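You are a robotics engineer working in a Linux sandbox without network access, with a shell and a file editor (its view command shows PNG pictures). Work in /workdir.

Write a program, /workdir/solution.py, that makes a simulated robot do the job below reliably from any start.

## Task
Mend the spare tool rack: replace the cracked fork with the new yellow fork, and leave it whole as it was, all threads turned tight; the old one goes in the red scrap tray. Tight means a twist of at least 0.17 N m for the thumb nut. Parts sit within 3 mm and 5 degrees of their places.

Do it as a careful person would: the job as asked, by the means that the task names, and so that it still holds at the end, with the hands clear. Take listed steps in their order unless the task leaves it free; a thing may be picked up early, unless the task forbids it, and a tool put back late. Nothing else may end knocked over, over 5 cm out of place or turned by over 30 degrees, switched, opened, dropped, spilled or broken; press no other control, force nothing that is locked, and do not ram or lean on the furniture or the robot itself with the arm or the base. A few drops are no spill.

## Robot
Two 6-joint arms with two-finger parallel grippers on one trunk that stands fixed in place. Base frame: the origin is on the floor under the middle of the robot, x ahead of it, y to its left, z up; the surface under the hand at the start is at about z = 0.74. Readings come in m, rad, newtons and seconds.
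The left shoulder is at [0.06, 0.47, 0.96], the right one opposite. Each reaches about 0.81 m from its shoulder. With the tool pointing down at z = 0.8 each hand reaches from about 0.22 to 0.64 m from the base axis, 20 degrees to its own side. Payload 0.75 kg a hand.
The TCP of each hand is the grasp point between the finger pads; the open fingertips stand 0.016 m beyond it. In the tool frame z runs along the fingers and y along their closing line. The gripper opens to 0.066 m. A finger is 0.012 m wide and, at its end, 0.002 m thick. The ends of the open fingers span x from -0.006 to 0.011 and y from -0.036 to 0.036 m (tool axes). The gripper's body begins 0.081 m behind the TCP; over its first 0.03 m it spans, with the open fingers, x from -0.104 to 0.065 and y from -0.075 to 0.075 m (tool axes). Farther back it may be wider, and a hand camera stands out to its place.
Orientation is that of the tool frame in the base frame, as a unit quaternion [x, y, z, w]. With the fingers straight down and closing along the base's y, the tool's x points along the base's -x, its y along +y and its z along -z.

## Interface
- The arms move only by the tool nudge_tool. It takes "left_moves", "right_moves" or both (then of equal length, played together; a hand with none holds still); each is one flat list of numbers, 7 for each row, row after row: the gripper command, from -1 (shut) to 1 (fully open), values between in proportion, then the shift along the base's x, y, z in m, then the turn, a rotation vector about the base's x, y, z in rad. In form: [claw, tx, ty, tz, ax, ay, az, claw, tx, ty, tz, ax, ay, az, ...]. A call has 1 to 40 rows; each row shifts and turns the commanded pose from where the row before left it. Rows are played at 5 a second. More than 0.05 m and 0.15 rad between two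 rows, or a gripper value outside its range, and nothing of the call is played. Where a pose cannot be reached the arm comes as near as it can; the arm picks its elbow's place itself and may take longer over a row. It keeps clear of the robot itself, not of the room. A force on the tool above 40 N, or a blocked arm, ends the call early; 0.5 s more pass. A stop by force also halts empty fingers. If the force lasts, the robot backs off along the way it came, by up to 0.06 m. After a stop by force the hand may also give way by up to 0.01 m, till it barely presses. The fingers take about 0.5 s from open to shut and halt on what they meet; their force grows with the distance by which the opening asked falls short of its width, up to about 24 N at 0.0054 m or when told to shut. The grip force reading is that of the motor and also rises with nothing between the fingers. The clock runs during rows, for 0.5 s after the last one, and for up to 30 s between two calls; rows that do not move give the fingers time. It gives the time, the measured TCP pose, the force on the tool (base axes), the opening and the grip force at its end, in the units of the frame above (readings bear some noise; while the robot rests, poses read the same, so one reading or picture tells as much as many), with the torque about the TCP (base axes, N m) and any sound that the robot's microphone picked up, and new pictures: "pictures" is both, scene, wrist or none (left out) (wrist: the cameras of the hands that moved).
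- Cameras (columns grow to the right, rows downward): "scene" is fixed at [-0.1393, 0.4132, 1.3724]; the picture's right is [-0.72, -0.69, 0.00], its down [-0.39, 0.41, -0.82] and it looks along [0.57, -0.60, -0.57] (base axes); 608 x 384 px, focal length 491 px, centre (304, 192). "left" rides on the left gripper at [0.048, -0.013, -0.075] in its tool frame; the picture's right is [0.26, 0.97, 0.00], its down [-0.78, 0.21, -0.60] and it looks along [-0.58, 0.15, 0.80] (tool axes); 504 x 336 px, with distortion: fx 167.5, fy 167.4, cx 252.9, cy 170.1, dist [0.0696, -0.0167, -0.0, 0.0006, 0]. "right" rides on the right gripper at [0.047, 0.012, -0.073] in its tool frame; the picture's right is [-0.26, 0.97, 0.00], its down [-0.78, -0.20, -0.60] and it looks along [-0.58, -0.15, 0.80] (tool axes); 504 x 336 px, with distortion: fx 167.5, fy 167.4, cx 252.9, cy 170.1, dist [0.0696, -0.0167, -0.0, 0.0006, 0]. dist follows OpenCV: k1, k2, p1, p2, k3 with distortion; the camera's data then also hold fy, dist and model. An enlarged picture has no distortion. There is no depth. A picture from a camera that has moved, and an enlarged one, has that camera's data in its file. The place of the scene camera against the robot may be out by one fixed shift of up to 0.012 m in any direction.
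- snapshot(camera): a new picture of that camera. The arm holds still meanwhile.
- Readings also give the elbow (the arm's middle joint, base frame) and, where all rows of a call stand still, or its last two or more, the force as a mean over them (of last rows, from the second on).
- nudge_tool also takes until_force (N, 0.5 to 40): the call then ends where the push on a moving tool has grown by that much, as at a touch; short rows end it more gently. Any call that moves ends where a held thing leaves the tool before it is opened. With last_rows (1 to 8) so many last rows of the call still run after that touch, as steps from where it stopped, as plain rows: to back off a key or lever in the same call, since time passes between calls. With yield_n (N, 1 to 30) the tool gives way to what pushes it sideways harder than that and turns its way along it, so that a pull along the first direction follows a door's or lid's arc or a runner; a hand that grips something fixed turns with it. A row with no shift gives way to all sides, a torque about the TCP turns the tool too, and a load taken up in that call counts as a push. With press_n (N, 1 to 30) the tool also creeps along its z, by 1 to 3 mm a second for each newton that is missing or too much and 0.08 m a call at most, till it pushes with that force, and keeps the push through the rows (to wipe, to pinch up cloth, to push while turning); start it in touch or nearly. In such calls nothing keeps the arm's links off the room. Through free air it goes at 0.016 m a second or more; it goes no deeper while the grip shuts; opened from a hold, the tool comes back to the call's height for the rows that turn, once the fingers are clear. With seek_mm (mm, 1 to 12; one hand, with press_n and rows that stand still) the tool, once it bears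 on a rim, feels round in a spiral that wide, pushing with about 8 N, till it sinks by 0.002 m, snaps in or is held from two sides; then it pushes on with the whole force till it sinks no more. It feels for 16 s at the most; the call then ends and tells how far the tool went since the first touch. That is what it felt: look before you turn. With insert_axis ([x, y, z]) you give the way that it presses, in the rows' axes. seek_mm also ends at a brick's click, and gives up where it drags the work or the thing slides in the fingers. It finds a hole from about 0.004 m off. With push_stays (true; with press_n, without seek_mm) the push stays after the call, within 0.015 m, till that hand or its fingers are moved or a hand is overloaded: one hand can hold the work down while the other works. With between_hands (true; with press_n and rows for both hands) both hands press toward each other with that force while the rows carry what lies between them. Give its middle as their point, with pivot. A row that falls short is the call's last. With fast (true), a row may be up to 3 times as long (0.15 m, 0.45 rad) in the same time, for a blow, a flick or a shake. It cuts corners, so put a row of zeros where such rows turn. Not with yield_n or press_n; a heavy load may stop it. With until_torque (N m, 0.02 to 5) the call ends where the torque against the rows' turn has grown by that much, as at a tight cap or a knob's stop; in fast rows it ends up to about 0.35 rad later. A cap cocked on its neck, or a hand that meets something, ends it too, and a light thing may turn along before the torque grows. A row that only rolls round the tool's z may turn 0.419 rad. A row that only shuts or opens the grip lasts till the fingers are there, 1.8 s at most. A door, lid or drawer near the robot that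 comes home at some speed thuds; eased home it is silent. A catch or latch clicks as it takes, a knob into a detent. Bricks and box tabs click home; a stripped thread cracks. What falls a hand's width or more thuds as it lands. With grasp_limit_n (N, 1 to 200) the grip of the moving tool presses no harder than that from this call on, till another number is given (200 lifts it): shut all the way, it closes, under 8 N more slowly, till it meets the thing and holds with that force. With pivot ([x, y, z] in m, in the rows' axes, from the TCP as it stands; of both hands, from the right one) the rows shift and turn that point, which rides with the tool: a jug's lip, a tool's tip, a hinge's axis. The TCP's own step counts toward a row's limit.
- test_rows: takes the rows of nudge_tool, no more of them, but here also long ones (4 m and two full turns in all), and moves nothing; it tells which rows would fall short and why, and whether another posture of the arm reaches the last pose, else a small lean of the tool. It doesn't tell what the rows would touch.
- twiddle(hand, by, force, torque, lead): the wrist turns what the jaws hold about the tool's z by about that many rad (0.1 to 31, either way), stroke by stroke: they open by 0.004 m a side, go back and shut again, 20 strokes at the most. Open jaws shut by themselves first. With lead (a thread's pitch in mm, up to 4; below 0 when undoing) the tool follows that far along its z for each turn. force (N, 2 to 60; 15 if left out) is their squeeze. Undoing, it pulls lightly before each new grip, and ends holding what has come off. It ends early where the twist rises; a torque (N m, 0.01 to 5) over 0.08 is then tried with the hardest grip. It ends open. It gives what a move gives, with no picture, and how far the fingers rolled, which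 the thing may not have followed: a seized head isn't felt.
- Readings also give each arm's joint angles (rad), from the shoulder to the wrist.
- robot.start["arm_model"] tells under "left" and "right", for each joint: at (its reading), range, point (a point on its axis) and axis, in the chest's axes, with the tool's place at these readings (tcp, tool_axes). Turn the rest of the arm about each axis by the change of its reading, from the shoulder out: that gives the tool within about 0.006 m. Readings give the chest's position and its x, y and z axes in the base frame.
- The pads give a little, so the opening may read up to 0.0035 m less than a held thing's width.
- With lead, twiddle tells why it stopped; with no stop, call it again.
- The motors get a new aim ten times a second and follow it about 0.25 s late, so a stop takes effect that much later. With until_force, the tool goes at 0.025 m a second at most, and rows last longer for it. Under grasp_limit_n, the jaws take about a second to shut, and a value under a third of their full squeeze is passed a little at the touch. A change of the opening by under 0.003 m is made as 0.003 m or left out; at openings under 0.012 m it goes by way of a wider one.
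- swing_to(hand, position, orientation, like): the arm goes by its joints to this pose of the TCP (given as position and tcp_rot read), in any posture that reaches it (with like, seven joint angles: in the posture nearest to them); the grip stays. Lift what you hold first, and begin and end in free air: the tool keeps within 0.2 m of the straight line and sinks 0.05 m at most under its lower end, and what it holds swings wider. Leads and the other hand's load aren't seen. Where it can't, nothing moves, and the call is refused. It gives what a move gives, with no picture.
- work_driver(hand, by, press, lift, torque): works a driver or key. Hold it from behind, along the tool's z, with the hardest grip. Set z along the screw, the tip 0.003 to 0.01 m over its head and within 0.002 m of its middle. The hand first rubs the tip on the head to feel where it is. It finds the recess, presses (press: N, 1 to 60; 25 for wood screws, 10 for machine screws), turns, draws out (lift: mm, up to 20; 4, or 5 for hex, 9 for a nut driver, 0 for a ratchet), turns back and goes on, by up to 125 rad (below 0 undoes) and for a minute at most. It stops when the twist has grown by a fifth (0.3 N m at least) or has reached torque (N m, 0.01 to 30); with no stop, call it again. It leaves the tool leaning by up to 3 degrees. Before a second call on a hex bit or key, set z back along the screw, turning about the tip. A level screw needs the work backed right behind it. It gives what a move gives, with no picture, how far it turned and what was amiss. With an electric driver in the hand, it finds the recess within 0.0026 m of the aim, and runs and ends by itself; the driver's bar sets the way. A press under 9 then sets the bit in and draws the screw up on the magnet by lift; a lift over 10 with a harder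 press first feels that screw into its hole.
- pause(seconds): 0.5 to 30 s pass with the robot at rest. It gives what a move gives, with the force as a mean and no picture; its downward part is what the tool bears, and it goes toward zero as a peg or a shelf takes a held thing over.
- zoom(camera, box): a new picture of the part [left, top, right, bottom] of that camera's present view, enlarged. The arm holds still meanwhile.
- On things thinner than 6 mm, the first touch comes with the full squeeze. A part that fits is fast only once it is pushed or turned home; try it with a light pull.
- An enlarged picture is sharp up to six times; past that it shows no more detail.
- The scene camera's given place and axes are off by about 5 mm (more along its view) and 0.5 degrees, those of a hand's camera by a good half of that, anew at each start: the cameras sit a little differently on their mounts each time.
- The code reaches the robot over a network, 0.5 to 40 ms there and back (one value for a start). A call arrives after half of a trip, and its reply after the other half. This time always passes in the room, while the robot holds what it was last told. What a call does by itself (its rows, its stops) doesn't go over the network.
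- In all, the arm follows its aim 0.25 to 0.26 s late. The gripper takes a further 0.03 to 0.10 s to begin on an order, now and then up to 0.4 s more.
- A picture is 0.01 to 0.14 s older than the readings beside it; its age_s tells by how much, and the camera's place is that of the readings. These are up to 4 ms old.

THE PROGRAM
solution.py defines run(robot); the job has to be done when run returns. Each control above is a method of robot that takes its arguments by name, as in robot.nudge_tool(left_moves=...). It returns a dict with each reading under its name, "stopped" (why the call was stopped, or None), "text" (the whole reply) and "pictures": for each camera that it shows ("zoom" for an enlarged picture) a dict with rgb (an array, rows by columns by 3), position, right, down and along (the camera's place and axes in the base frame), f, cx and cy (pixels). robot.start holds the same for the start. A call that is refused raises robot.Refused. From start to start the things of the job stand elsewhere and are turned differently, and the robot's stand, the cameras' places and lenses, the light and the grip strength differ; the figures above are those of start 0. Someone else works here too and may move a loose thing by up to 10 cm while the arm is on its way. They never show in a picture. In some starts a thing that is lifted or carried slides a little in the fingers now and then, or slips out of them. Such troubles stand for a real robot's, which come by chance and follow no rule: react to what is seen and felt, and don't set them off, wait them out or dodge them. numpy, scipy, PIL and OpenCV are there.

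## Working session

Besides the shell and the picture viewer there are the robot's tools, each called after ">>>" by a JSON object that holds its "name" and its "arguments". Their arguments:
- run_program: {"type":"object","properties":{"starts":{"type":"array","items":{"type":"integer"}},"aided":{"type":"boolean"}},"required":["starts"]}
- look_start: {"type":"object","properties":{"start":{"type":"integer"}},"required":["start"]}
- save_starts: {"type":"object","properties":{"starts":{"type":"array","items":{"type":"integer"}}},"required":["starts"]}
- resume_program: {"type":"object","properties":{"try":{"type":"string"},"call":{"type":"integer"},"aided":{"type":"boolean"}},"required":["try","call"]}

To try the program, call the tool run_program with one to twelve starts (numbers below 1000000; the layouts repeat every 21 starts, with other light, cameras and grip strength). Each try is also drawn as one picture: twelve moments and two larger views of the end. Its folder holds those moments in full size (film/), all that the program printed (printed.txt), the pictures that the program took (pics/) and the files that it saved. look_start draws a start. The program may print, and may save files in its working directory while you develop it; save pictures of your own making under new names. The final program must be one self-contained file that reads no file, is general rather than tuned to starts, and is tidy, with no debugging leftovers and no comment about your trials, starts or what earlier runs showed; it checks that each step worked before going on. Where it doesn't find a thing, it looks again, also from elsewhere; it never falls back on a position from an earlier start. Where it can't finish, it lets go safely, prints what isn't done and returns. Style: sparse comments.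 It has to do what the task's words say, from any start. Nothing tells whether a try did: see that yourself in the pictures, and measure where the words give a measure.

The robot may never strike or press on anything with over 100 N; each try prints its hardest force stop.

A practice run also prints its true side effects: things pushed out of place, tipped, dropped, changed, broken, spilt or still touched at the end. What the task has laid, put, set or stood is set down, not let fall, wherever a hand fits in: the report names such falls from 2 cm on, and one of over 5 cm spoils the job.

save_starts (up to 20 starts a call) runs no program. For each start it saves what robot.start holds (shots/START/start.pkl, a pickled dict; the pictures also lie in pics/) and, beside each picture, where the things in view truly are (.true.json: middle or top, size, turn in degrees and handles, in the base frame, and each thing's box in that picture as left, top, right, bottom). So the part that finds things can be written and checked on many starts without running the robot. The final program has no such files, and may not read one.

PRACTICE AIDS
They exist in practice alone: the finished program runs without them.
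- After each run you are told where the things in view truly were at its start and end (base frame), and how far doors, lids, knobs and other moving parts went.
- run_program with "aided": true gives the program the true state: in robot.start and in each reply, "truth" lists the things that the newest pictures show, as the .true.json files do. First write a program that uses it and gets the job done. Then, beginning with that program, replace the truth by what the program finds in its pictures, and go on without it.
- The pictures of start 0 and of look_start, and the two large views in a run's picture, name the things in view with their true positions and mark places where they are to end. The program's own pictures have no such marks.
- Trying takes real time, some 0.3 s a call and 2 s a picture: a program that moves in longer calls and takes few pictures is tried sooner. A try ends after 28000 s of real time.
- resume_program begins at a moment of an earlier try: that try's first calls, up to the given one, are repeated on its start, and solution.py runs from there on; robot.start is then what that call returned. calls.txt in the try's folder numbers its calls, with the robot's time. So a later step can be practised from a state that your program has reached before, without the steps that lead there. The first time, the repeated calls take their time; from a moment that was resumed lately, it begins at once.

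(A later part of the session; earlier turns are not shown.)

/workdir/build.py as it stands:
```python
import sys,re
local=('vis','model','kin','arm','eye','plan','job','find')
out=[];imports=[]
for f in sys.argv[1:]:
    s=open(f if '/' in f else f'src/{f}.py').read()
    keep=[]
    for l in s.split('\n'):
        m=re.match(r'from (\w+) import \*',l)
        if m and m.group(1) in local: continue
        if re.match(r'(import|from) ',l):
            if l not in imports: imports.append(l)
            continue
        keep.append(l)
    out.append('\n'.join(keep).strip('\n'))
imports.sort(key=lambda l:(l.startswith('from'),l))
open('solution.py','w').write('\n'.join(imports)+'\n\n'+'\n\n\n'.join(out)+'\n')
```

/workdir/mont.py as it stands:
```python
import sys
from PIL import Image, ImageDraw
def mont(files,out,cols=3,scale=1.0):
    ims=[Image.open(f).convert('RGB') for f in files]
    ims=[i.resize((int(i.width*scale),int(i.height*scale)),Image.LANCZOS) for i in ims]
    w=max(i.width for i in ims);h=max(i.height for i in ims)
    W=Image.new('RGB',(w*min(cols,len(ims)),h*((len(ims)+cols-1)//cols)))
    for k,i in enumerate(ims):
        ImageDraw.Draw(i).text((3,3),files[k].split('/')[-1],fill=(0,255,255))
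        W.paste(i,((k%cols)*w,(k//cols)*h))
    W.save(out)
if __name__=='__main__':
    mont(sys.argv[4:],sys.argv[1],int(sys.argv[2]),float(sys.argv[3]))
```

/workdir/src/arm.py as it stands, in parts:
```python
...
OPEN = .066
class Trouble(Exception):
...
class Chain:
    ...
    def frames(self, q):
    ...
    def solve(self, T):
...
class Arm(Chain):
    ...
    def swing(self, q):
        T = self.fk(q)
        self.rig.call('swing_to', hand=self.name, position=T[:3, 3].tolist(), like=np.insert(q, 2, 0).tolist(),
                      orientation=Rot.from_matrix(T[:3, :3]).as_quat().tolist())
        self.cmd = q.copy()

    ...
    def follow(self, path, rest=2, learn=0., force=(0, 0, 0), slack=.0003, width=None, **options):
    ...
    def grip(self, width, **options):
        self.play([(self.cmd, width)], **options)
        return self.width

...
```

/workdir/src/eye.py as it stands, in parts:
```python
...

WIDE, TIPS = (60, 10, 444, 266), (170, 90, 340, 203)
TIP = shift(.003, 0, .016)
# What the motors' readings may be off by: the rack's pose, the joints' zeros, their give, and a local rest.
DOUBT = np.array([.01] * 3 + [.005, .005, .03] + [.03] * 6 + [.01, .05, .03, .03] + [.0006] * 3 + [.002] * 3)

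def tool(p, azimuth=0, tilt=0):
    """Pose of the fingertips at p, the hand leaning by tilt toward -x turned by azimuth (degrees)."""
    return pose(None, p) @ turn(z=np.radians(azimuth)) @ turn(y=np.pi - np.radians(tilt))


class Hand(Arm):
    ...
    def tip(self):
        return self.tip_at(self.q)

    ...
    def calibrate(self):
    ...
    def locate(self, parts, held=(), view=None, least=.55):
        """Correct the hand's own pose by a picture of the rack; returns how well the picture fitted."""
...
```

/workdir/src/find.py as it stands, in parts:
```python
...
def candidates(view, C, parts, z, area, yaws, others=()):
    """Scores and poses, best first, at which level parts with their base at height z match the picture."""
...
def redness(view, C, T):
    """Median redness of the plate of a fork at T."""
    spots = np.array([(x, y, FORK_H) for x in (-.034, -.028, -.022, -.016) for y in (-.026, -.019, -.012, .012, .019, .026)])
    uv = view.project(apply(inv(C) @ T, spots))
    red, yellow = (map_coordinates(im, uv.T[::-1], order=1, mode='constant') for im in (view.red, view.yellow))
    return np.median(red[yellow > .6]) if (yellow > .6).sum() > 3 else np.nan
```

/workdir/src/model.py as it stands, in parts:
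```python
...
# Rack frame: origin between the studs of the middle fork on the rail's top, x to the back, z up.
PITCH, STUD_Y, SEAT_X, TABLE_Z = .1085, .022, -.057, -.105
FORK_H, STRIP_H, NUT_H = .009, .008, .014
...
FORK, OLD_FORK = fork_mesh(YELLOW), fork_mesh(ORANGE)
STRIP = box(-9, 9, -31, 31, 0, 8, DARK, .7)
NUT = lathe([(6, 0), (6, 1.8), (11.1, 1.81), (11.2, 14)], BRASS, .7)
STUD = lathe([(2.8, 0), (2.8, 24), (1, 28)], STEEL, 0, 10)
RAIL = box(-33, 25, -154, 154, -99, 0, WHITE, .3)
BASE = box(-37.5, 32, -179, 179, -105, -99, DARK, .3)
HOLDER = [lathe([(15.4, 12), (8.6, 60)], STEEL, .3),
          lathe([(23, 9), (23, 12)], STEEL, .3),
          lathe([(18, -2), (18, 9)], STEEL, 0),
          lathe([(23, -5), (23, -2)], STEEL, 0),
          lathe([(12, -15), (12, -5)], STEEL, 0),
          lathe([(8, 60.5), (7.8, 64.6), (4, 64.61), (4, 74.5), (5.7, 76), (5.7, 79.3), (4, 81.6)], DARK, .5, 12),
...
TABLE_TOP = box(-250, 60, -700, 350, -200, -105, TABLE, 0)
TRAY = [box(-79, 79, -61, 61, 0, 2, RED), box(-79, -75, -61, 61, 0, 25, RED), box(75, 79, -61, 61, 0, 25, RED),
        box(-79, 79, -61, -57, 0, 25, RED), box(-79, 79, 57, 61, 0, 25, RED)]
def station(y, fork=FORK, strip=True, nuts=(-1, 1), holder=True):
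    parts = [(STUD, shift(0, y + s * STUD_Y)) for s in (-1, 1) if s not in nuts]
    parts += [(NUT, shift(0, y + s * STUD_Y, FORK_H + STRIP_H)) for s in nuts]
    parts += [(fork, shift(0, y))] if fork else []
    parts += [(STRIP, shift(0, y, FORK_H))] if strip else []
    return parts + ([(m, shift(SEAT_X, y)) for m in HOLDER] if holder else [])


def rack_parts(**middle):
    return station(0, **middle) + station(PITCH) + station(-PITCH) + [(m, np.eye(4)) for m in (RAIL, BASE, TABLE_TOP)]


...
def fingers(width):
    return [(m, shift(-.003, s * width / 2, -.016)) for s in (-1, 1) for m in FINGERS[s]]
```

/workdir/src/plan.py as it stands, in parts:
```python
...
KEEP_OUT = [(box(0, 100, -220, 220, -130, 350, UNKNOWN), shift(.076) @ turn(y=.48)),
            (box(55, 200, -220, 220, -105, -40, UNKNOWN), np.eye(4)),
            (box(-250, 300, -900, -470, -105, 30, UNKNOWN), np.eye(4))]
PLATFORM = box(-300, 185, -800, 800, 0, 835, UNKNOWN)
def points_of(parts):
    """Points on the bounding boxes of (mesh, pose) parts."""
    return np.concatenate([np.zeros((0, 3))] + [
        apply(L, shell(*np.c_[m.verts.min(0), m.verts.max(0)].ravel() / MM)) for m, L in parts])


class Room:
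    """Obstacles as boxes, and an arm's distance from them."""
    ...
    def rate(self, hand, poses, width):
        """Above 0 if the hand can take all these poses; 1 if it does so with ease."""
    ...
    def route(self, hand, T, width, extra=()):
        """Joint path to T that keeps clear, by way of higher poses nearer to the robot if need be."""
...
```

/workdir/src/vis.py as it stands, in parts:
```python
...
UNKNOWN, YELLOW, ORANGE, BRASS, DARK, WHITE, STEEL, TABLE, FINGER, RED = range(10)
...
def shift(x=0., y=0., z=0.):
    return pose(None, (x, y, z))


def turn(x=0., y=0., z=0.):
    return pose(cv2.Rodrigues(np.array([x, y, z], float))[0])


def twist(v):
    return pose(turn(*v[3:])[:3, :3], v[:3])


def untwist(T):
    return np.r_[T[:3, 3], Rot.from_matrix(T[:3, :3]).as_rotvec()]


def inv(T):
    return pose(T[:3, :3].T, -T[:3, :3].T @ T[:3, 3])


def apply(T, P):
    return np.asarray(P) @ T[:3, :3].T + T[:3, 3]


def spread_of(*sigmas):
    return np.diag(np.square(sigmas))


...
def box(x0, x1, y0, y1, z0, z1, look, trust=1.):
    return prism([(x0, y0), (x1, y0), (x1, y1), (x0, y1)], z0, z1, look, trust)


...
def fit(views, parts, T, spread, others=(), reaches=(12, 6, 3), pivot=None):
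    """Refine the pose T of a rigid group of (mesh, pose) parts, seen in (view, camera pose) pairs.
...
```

```bash
cd /workdir; cat > src/world.py <<'E'
from find import *
from plan import *

TABLE_AREA = (-.27, .07, -.5, .37)
HAND_BOXES = [box(-115, 62, -75, 75, -250, -86, UNKNOWN), box(-26, 25, -50, 50, -97, 0, UNKNOWN)]
FOREARM_BOX = box(-30, 330, -35, 35, -35, 35, UNKNOWN)


class Part:
    def __init__(self, name, meshes, home=None, width=0., grip=np.eye(4), turns=(0,)):
        self.name, self.meshes, self.home, self.width, self.grip, self.turns = name, meshes, home, width, grip, turns
        self.T, self.mounted, self.hand, self.in_hand = home, home is not None, None, None

    @property
    def pose(self):
        return self.T if self.hand is None else self.hand.tip @ self.in_hand

    def items(self, T=np.eye(4)):
        return [(m, T) for m in self.meshes]

    def grasp(self, tilt, azimuth=0):
        return self.grip @ tool((0, 0, 0), azimuth, tilt)


class World(Rig):
    """What is known of the rack and the loose parts, in the frame of the cracked fork's station."""

    def __init__(self, robot):
        super().__init__(robot)
        self.middle, self.orange = 0., {}
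        self.old = Part('cracked fork', [OLD_FORK], shift(), .064, shift(-.01, 0, .0045))
        self.new = Part('new fork', [FORK], shift(), .064, shift(-.01, 0, .0045))
        self.strip = Part('clamp strip', [STRIP], shift(0, 0, FORK_H), .062, shift(0, 0, .0045), (0, 180))
        self.nuts = [Part('thumb nut', [NUT], shift(0, y, FORK_H + STRIP_H), .022, shift(0, 0, .0065), range(0, 360, 15))
                     for y in (STUD_Y, -STUD_Y)]
        self.holder = Part('tool holder', HOLDER, shift(SEAT_X), .03, shift(.003, 0, .018))
        self.tray = Part('scrap tray', TRAY)
        self.new.T, self.new.mounted = None, False
        self.parts = [self.old, self.new, self.strip, *self.nuts, self.holder, self.tray]

    def items(self, wanted):
        """The rack's fixed meshes and those of the wanted parts, with their poses."""
        out = [(m, shift(0, self.middle)) for m in (RAIL, BASE, TABLE_TOP)] + [(STUD, shift(0, y)) for y in (STUD_Y, -STUD_Y)]
        for y in self.middle + np.array([-PITCH, 0, PITCH]):
            out += station(y) if abs(y) > .01 else []
        return out + [item for p in self.parts if p.pose is not None and wanted(p) for item in p.items(p.pose)]

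    def held(self, hand):
        return [item for p in self.parts if p.hand is hand for item in p.items(p.in_hand)]

    def other(self, hand):
        return self.hands[hand is self.hands[0]]

    def room(self, hand, *skip, alone=False):
        parts = self.items(lambda p: p.hand is not hand and p not in skip) + [(PLATFORM, hand.base)]
        parts += [(m, shift(0, self.middle) @ L) for m, L in KEEP_OUT]
        if not alone:
            other = self.other(hand)
            parts += [(m, other.tip) for m in HAND_BOXES] + [(FOREARM_BOX, other.base @ other.frames(other.q)[2])]
        return Room(parts)

    def look(self, hand, least=.5):
        return hand.locate(self.items(lambda p: p.mounted), self.held(hand), least=least) > least

    def around(self, hand, part):
        """Everything but the part, as the hand's camera would see it."""
        return self.items(lambda p: p is not part) + [(m, hand.tip @ L) for m, L in fingers(hand.width)]

    def close_up(self, hand, part, margin):
        P = apply(inv(hand.tip @ hand.mount), points_of(part.items(part.pose)))
        uv = P[:, :2] / np.maximum(P[:, 2:], .02)
        pad = margin / max(P[:, 2].min(), .04)
        low, high = np.clip([uv.min(0) - pad, uv.max(0) + pad], (-1.3, -1.), (1.3, .8)) * 168 + (252, 169)
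        half = np.clip(max((high - low) / (3, 2)), 32, 150) * np.array([1.5, 1])
        centre = np.clip((low + high) / 2, half, (504, 336) - half)
        return hand.look([int(v) for v in np.r_[centre - half, centre + half]])

    def measure(self, hand, part, spread, margin=.012, reaches=(24, 12, 6, 3, 3), view=None):
        """The part's pose by a close picture, and how well the picture fits it."""
        self.view = view = view or self.close_up(hand, part, margin)
        T, share, _ = fit([(view, hand.tip @ hand.mount)], part.items(), part.pose, spread, self.around(hand, part),
                          reaches, part.grip)
        return T, share

    def travel(self, hand, T, width=None):
        room = self.room(hand)
        for _ in range(3):
            path = room.route(hand, T, max(hand.width, width or 0), points_of(self.held(hand)))
            done = hand.follow(path)
            self.check_hold(hand)
            if done:
                if width is not None:
                    hand.grip(width)
                return
        raise Trouble(f'the {hand.name} arm is blocked')

    def check_hold(self, hand):
        for part in self.parts:
            if part.hand is hand and hand.width < .5 * part.width:
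                part.T, part.hand, hand.load = part.pose, None, 0.
                raise Lost(part)

    def find_rack(self, hand):
        forks = [(FORK, shift(0, k * PITCH)) for k in (-1, 0, 1)]
        calibrated = False
        for x, y, z, tilt in ((.29, .13, 1.06, 28), (.25, .2, 1.09, 15), (.3, .1, 1.09, 40), (.25, .35, 1.08, 25)):
            hand.swing(hand.solve(tool((x, -y * hand.sign, z), 0, tilt) @ inv(TIP)))
            calibrated = calibrated or hand.calibrate()
            if not calibrated:
                continue
            view, best = hand.look(FULL), (.55, None)
            C, jaws = hand.read @ TIP @ hand.mount, [(m, hand.read @ TIP @ L) for m, L in fingers(hand.width)]
            for score, T in candidates(view, C, forks, RAIL_Z, (.15, .75, -.5, .5), np.radians(np.arange(-72, 73, 4)), jaws):
                if score > .12:
                    G, share, _ = fit([(view, C)], rack_parts(), T, spread_of(*[.02] * 3, *[.06] * 3), jaws, (24, 16, 10, 6, 3))
                    best = max(best, (share, G, T), key=lambda found: found[0])
            if best[1] is None:
                continue
            reds = np.array([redness(view, C, best[1] @ L) for _, L in forks])
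            if np.isnan(reds).any() or reds.max() < np.median(reds) + .06:
                continue
            self.middle, self.orange[hand.name] = (1 - reds.argmax()) * PITCH, (reds.max() + np.median(reds)) / 2
            hand.base = inv(level(best[1], RAIL_Z) @ shift(0, -self.middle))
            if hand.locate(self.items(lambda p: p.mounted), view=view) > .55:
                return
        raise Trouble(f'the {hand.name} camera does not find the rack with its cracked fork')

    def spot(self, hand, part, view):
        """Look for a loose part on the table in a picture."""
        C, others = hand.tip @ hand.mount, self.around(hand, part)
        yaws = np.radians(np.arange(0, 360 / len(part.turns), 5)) if part not in self.nuts else [0.]
        hiding = [item for item in others if item[0] is not TABLE_TOP]
        for score, T in candidates(view, C, part.items(), TABLE_Z, TABLE_AREA, yaws, hiding):
            if score < .45:
                break
            G, share, _ = fit([(view, C)], part.items(), T, spread_of(.008, .008, .002, .01, .01, .08), others, (10, 6, 3))
            if part in (self.old, self.new) and (redness(view, C, G) > self.orange[hand.name]) != (part is self.old):
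                continue
            if share > .6 or part is self.tray:
                part.T = level(G, TABLE_Z)
                return True
        return False

    def search(self, hands, *parts):
        """Look over the table, nearest to the last known place first, until the loose parts are found."""
        missing = list(parts)
        near = np.array([-.15, 0.]) if parts[0].T is None else parts[0].T[:2, 3]
        views = [(hand, np.array([x, y + self.middle]), tilt) for hand in hands
                 for x, tilt in ((-.19, 5), (-.15, 20)) for y in np.arange(-.3, .31, .1)]
        views.sort(key=lambda v: abs(v[1][1] - near[1]) + .12 * ((v[2] > 10) != (near[0] > -.13)))
        for part in missing:
            part.T = None
        used = []
        for hand, (x, y), tilt in views:
            T = tool((x, y, .11), 0, tilt)
            if any(h is hand and t == tilt and abs(y - v) < .15 for h, v, t in used) or not self.room(hand).rate(hand, [T], OPEN):
                continue
            used.append((hand, y, tilt))
            self.travel(hand, T, OPEN)
            view = hand.look(FULL)
            missing = [p for p in missing if not self.spot(hand, p, view)]
            if not missing:
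                return
        raise Trouble(f'the {missing[0].name} is not to be seen')


class Lost(Trouble):
    def __init__(self, part):
        super().__init__(f'the {part.name} is not where it should be')
        self.part = part


def level(T, z):
    return shift(*T[:2, 3], z) @ turn(z=np.arctan2(T[1, 0], T[0, 0]))
E
python3 - <<'E'
s=open('src/eye.py').read()
s=s.replace("WIDE, TIPS = (60, 10, 444, 266), (170, 90, 340, 203)","FULL, WIDE, TIPS = (20, 0, 484, 309), (60, 10, 444, 266), (170, 90, 340, 203)")
s=s.replace("DOUBT = np.array([.01] * 3 + [.005, .005, .03] +","DOUBT = np.array([.02, .02, .006, .005, .005, .06] +")
open('src/eye.py','w').write(s)
s=open('src/model.py').read()
s=s.replace("PITCH, STUD_Y, SEAT_X, TABLE_Z = .1085, .022, -.057, -.105","PITCH, STUD_Y, SEAT_X, TABLE_Z, RAIL_Z = .1085, .022, -.057, -.105, .845")
open('src/model.py','w').write(s)
s=open('build.py').read()
s=s.replace("'job','find')","'job','find','world')")
open('build.py','w').write(s)
E
cat > src/head.py <<'E'
import base64, pickle, time, zlib
np.set_printoptions(precision=1, suppress=True, linewidth=170)
def fmt(T):
    v=untwist(T); return '%s %s'%(v[:3]*1000, np.degrees(v[3:]))
def off(a,T):
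    return '%s %s'%((a.tip[:3,3]-T[:3,3])*1000, np.degrees(untwist(a.tip@inv(T))[3:]))
class Spy:
    def __init__(self,robot,n=0):
        self.r,self.start,self.Refused,self.n,self.t,self.truth=robot,robot.start,robot.Refused,n,0,{}
        self.last=robot.start
    def __getattr__(self,k):
        def f(**a):
            self.n+=1; r=getattr(self.r,k)(**a); self.t=r.get('time_s',self.t); self.last=r
            if 'sound' in r['text'] or 'heard' in r['text']: print('   SOUND',self.n,[l for l in r['text'].split('\n') if 'sound' in l or 'heard' in l])
            return r
        return f
def truerack(robot):
    f=[t for t in robot.start.get('truth',[]) if t['name']=='cracked fork']
    return pose(None,f[0]['centre'])@turn(z=np.radians(f[0]['yaw']-90))@shift(.018,0,-.004) if f else None
def tru(w,name,near=None,r=.05):
    out=[]
    if getattr(w,'rack',None) is None: return out
    for t in w.robot.last.get('truth',[]):
        c=apply(inv(w.rack),t['centre'])
        if name in t['name'] and (near is None or np.linalg.norm(c[:2]-near[:2])<r):
            out.append('%s yaw %.0f tilt %s'%(c*1000,(t['yaw']-np.degrees(np.arctan2(w.rack[1,0],w.rack[0,0]))-90+180)%360-180,t['tilt']))
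    return out
PLAIN=(int,float,bool,str,np.ndarray,np.generic,tuple,dict,type(None))
def dump(w,name=None):
    objs=[w]+w.hands+w.parts
    def enc(o): return {k:(('@',[i for i,x in enumerate(objs) if x is v][0]) if any(v is x for x in objs) else v) for k,v in o.__dict__.items() if k not in ('reply','grip','home') and (isinstance(v,PLAIN) or any(v is x for x in objs))}
    pickle.dump((w.robot.n,[enc(o) for o in objs]),open('ck_%s.pkl'%(name or w.robot.n),'wb'))
def restore(cls,robot,blob):
    n,st=pickle.loads(zlib.decompress(base64.b64decode(blob)))
    spy=Spy(robot,n); fake=dict(robot.start); z=dict(rgb=np.zeros((8,8,3),np.uint8),f=1,cx=1,cy=1,right=[1,0,0],down=[0,1,0],along=[0,0,1],position=[0,0,0])
    fake['pictures']={'left':z,'right':z}
    if 'left_position' not in fake: fake.update(robot.pause(seconds=.5)); fake['pictures']={'left':z,'right':z}; spy.n+=1
    spy.start=fake; w=cls(spy); objs=[w]+w.hands+w.parts
    for o,d in zip(objs,st):
        for k,v in d.items(): setattr(o,k,objs[v[1]] if isinstance(v,tuple) and len(v)==2 and isinstance(v[0],str) and v[0]=='@' else v)
    return w
E
cat > /tmp/main.py <<'E'
def run(robot):
    w=World(Spy(robot)); w.rack=truerack(robot)
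    for h in w.hands:
        w.find_rack(h); print(h.name,w.robot.n,w.middle,w.orange,fmt(h.base@w.rack),fmt(twist(h.x[:6])@h.base@w.rack))
        print(w.look(h)); dump(w)
    w.search(w.hands,w.new,w.tray); print(w.robot.n,w.robot.t,fmt(w.new.T@shift(-.018)),tru(w,'yellow fork',w.new.T[:3,3]),fmt(w.tray.T)); dump(w)
E
python3 build.py vis model arm eye find plan world head /tmp/main.py && python3 -c "import solution"
```

```text
(no output)
```

>>> {"name": "run_program", "arguments": {"starts": [5,16,19], "aided": true}}

```text
start 5: the program ran to its end; ended at 17 s after 17 calls; force stops 0; side effects: none; picture: runs/015_start5/film.png
truly, at the start (base frame, m): yellow fork middle [0.497, 0.212, 0.849], turned 90.0 degrees; clamp strip middle [0.515, 0.212, 0.858], turned -90.0 degrees; spare tool holder middle [0.458, 0.212, 0.849], turned -90.0 degrees; yellow fork middle [0.372, 0.064, 0.744], turned 61.0 degrees; clamp strip middle [0.515, 0.103, 0.858], turned -90.0 degrees; spare tool holder middle [0.458, 0.103, 0.849], turned -90.0 degrees; yellow fork middle [0.497, -0.005, 0.849], turned 90.0 degrees; clamp strip middle [0.515, -0.005, 0.858], turned -90.0 degrees; spare tool holder middle [0.458, -0.005, 0.849], turned -90.0 degrees; thumb nut middle [0.515, 0.234, 0.869], turned -90.0 degrees; thumb nut middle [0.515, 0.19, 0.869], turned -90.0 degrees; thumb nut middle [0.515, 0.125, 0.869], turned -90.0 degrees; thumb nut middle [0.515, 0.081, 0.869], turned -90.0 degrees; thumb nut middle [0.515, 0.017, 0.869], turned -90.0 degrees; thumb nut middle [0.515, -0.027, 0.869], turned -90.0 degrees; cracked fork middle [0.497, 0.103, 0.849], turned 90.0 degrees
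truly, at the end (base frame, m): yellow fork middle [0.497, 0.212, 0.849], turned 90.0 degrees; clamp strip middle [0.515, 0.212, 0.858], turned -90.0 degrees; spare tool holder middle [0.458, 0.212, 0.849], turned -90.0 degrees; yellow fork middle [0.372, 0.064, 0.744], turned 61.0 degrees; clamp strip middle [0.515, 0.103, 0.858], turned -90.0 degrees; spare tool holder middle [0.458, 0.103, 0.849], turned -90.0 degrees; yellow fork middle [0.497, -0.005, 0.849], turned 90.0 degrees; clamp strip middle [0.515, -0.005, 0.858], turned -90.0 degrees; spare tool holder middle [0.458, -0.005, 0.849], turned -90.0 degrees; thumb nut middle [0.515, 0.234, 0.869], turned -90.0 degrees; thumb nut middle [0.515, 0.19, 0.869], turned -90.0 degrees; thumb nut middle [0.515, 0.125, 0.869], turned -90.0 degrees; thumb nut middle [0.515, 0.081, 0.869], turned -90.0 degrees; thumb nut middle [0.515, 0.017, 0.869], turned -90.0 degrees; thumb nut middle [0.515, -0.027, 0.869], turned -90.0 degrees; cracked fork middle [0.497, 0.103, 0.849], turned 90.0 degrees
left 3 0.0 {'left': np.float32(0.39860693)} [10.2  5.9  0. ] [0.  0.  1.8] [6.9 6.7 0.1] [ 0.  -0.   1.6]
True
right 7 0.0 {'left': np.float32(0.39860693), 'right': np.float32(0.4226636)} [  3.6 -11.7   0. ] [ 0.   0.  -1.1] [ 7.1 -8.9  0.4] [-0.  0. -1.]
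True
17 17.2 [-141.   -38.8 -105. ] [  0.    0.  -30.4] ['[-143.  -39. -101.] yaw -29 tilt 0'] [ -96.4 -288.  -105. ] [  0.    0.  179.7]

start 16: the program crashed; ended at 11 s after 13 calls; force stops 0; side effects: none; picture: runs/015_start16/film.png
truly, at the start (base frame, m): yellow fork middle [0.273, 0.36, 0.849], turned 135.0 degrees; clamp strip middle [0.285, 0.372, 0.858], turned -45.0 degrees; spare tool holder middle [0.245, 0.332, 0.849], turned -45.0 degrees; yellow fork middle [0.288, 0.145, 0.744], turned 35.0 degrees; clamp strip middle [0.362, 0.296, 0.858], turned -45.0 degrees; spare tool holder middle [0.322, 0.255, 0.849], turned -45.0 degrees; yellow fork middle [0.426, 0.206, 0.849], turned 135.0 degrees; clamp strip middle [0.439, 0.219, 0.858], turned -45.0 degrees; spare tool holder middle [0.398, 0.179, 0.849], turned -45.0 degrees; thumb nut middle [0.27, 0.388, 0.869], turned -45.0 degrees; thumb nut middle [0.301, 0.357, 0.869], turned -45.0 degrees; thumb nut middle [0.346, 0.311, 0.869], turned -45.0 degrees; thumb nut middle [0.378, 0.28, 0.869], turned -45.0 degrees; thumb nut middle [0.423, 0.234, 0.869], turned -45.0 degrees; thumb nut middle [0.454, 0.203, 0.869], turned -45.0 degrees; cracked fork middle [0.349, 0.283, 0.849], turned 135.0 degrees
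truly, at the end (base frame, m): yellow fork middle [0.273, 0.36, 0.849], turned 135.0 degrees; clamp strip middle [0.285, 0.372, 0.858], turned -45.0 degrees; spare tool holder middle [0.245, 0.332, 0.849], turned -45.0 degrees; yellow fork middle [0.288, 0.145, 0.744], turned 35.0 degrees; clamp strip middle [0.362, 0.296, 0.858], turned -45.0 degrees; spare tool holder middle [0.322, 0.255, 0.849], turned -45.0 degrees; yellow fork middle [0.426, 0.206, 0.849], turned 135.0 degrees; clamp strip middle [0.439, 0.219, 0.858], turned -45.0 degrees; spare tool holder middle [0.398, 0.179, 0.849], turned -45.0 degrees; thumb nut middle [0.27, 0.388, 0.869], turned -45.0 degrees; thumb nut middle [0.301, 0.357, 0.869], turned -45.0 degrees; thumb nut middle [0.346, 0.311, 0.869], turned -45.0 degrees; thumb nut middle [0.378, 0.28, 0.869], turned -45.0 degrees; thumb nut middle [0.423, 0.234, 0.869], turned -45.0 degrees; thumb nut middle [0.454, 0.203, 0.869], turned -45.0 degrees; cracked fork middle [0.349, 0.283, 0.849], turned 135.0 degrees
left 3 0.0 {'left': np.float32(0.58034885)} [-10.   4.   0.] [0.  0.  1.9] [-0.3  7.  -2.1] [-0.   0.   1.4]
True
Traceback (most recent call last):
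  File "solution.py", line 955, in run
    w.find_rack(h); print(h.name,w.robot.n,w.middle,w.orange,fmt(h.base@w.rack),fmt(twist(h.x[:6])@h.base@w.rack))
    ~~~~~~~~~~~^^^
  File "solution.py", line 859, in find_rack
    raise Trouble(f'the {hand.name} camera does not find the rack with its cracked fork')
<run_path>.Trouble: the right camera does not find the rack with its cracked fork

start 19: the program ran to its end; ended at 13 s after 14 calls; force stops 0; side effects: none; picture: runs/015_start19/film.png
truly, at the start (base frame, m): yellow fork middle [0.447, 0.161, 0.849], turned 90.0 degrees; clamp strip middle [0.465, 0.161, 0.858], turned -90.0 degrees; spare tool holder middle [0.408, 0.161, 0.849], turned -90.0 degrees; yellow fork middle [0.473, 0.316, 0.744], turned -90.0 degrees; clamp strip middle [0.465, 0.053, 0.858], turned -90.0 degrees; spare tool holder middle [0.408, 0.053, 0.849], turned -90.0 degrees; yellow fork middle [0.447, -0.056, 0.849], turned 90.0 degrees; clamp strip middle [0.465, -0.056, 0.858], turned -90.0 degrees; spare tool holder middle [0.408, -0.056, 0.849], turned -90.0 degrees; thumb nut middle [0.465, 0.184, 0.869], turned -90.0 degrees; thumb nut middle [0.465, 0.14, 0.869], turned -90.0 degrees; thumb nut middle [0.465, 0.075, 0.869], turned -90.0 degrees; thumb nut middle [0.465, 0.031, 0.869], turned -90.0 degrees; thumb nut middle [0.465, -0.033, 0.869], turned -90.0 degrees; thumb nut middle [0.465, -0.077, 0.869], turned -90.0 degrees; cracked fork middle [0.447, 0.053, 0.849], turned 90.0 degrees
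truly, at the end (base frame, m): yellow fork middle [0.447, 0.161, 0.849], turned 90.0 degrees; clamp strip middle [0.465, 0.161, 0.858], turned -90.0 degrees; spare tool holder middle [0.408, 0.161, 0.849], turned -90.0 degrees; yellow fork middle [0.473, 0.316, 0.744], turned -90.0 degrees; clamp strip middle [0.465, 0.053, 0.858], turned -90.0 degrees; spare tool holder middle [0.408, 0.053, 0.849], turned -90.0 degrees; yellow fork middle [0.447, -0.056, 0.849], turned 90.0 degrees; clamp strip middle [0.465, -0.056, 0.858], turned -90.0 degrees; spare tool holder middle [0.408, -0.056, 0.849], turned -90.0 degrees; thumb nut middle [0.465, 0.184, 0.869], turned -90.0 degrees; thumb nut middle [0.465, 0.14, 0.869], turned -90.0 degrees; thumb nut middle [0.465, 0.075, 0.869], turned -90.0 degrees; thumb nut middle [0.465, 0.031, 0.869], turned -90.0 degrees; thumb nut middle [0.465, -0.033, 0.869], turned -90.0 degrees; thumb nut middle [0.465, -0.077, 0.869], turned -90.0 degrees; cracked fork middle [0.447, 0.053, 0.849], turned 90.0 degrees
left 3 0.0 {'left': np.float32(0.44339278)} [-1.1 -2.4  0. ] [ 0.  0. -0.] [ 1.8 -1.6 -0.1] [-0.   0.  -0.2]
True
right 7 0.0 {'left': np.float32(0.44339278), 'right': np.float32(0.3982127)} [ 2.5 -4.8  0. ] [ 0.   0.  -0.3] [ 6.1 -2.5  1.1] [-0.   0.  -0.2]
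True
14 12.9 [   4.6  260.4 -105. ] [  0.    0.  176.7] ['[   8.  263. -101.] yaw -180 tilt 0'] [-101.3 -280.6 -105. ] [  0.    0.  179.3]
```

```bash
cd /workdir; ls runs/015_start16/pics runs/015_start16 | tr '\n' ' '; python3 mont.py pics/a.png 4 0.65 runs/015_start16/pics/0{03,07,09,11,13}_zoom.png $(ls runs/015_start19/pics/*zoom.png | tail -5)  $(ls runs/015_start5/pics/*zoom.png | tail -2)
```

```text
runs/015_start16: calls.txt ck_4.pkl film film.png pics printed.txt solution.py  runs/015_start16/pics: 000_left.json 000_left.png 000_right.json 000_right.png 000_scene.json 000_scene.png 002_zoom.json 002_zoom.png 003_zoom.json 003_zoom.png 004_zoom.json 004_zoom.png 007_zoom.json 007_zoom.png 008_zoom.json 008_zoom.png 010_zoom.json 010_zoom.png 012_zoom.json 012_zoom.png 015_zoom.json 015_zoom.png Traceback (most recent call last):
  File "/workdir/mont.py", line 13, in <module>
    mont(sys.argv[4:],sys.argv[1],int(sys.argv[2]),float(sys.argv[3]))
    ~~~~^^^^^^^^^^^^^^^^^^^^^^^^^^^^^^^^^^^^^^^^^^^^^^^^^^^^^^^^^^^^^^
  File "/workdir/mont.py", line 4, in mont
    ims=[Image.open(f).convert('RGB') for f in files]
         ~~~~~~~~~~^^^
    fp = builtins.open(filename, "rb")
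FileNotFoundError: [Errno 2] No such file or directory: 'runs/015_start16/pics/009_zoom.png'
```

View /workdir/pics/a.png

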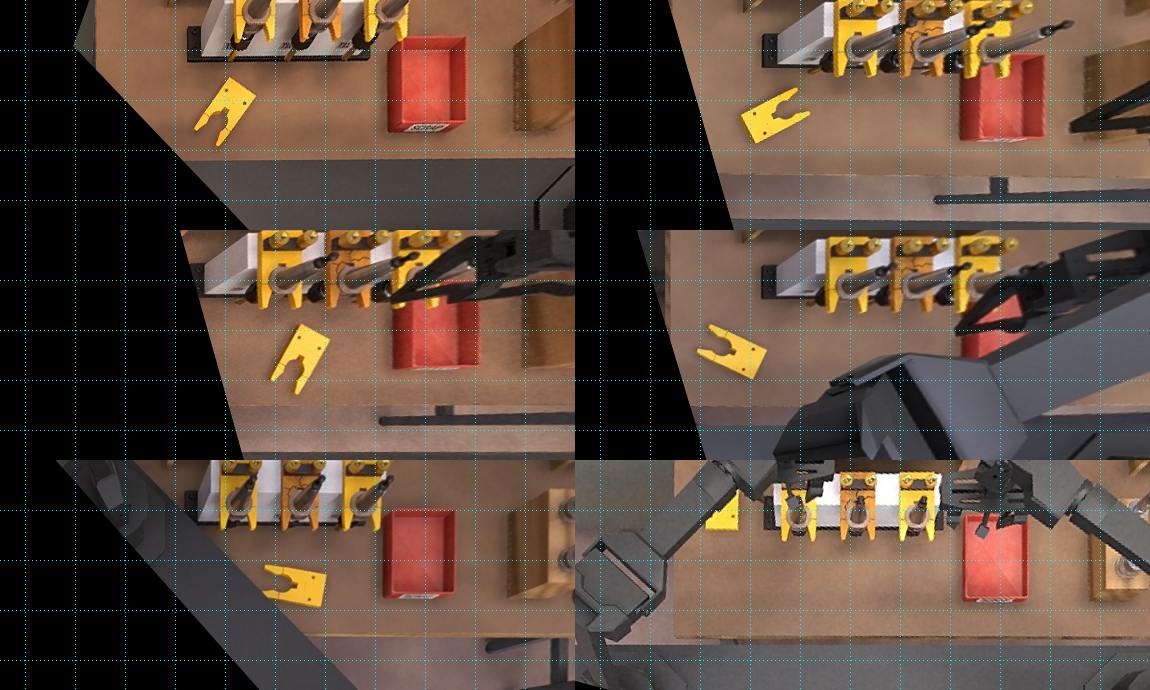

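```bash
cd /workdir; cut -c1-110 runs/015_start16/calls.txt; python3 mont.py pics/a.png 4 0.65 runs/015_start16/pics/0{03,08,10,12,15}_zoom.png $(ls runs/015_start19/pics/*zoom.png | tail -5)  $(ls runs/015_start5/pics/*zoom.png | tail -2)
```

```text
1 1.6 s swing_to
2 1.6 s zoom
3 1.7 s zoom
4 3.1 s zoom
5 5.4 s swing_to
6 5.5 s zoom
7 5.5 s zoom
8 6.8 s swing_to
9 6.8 s zoom
10 9.4 s swing_to
11 9.4 s zoom
12 11.3 s swing_to
13 11.3 s zoom
```

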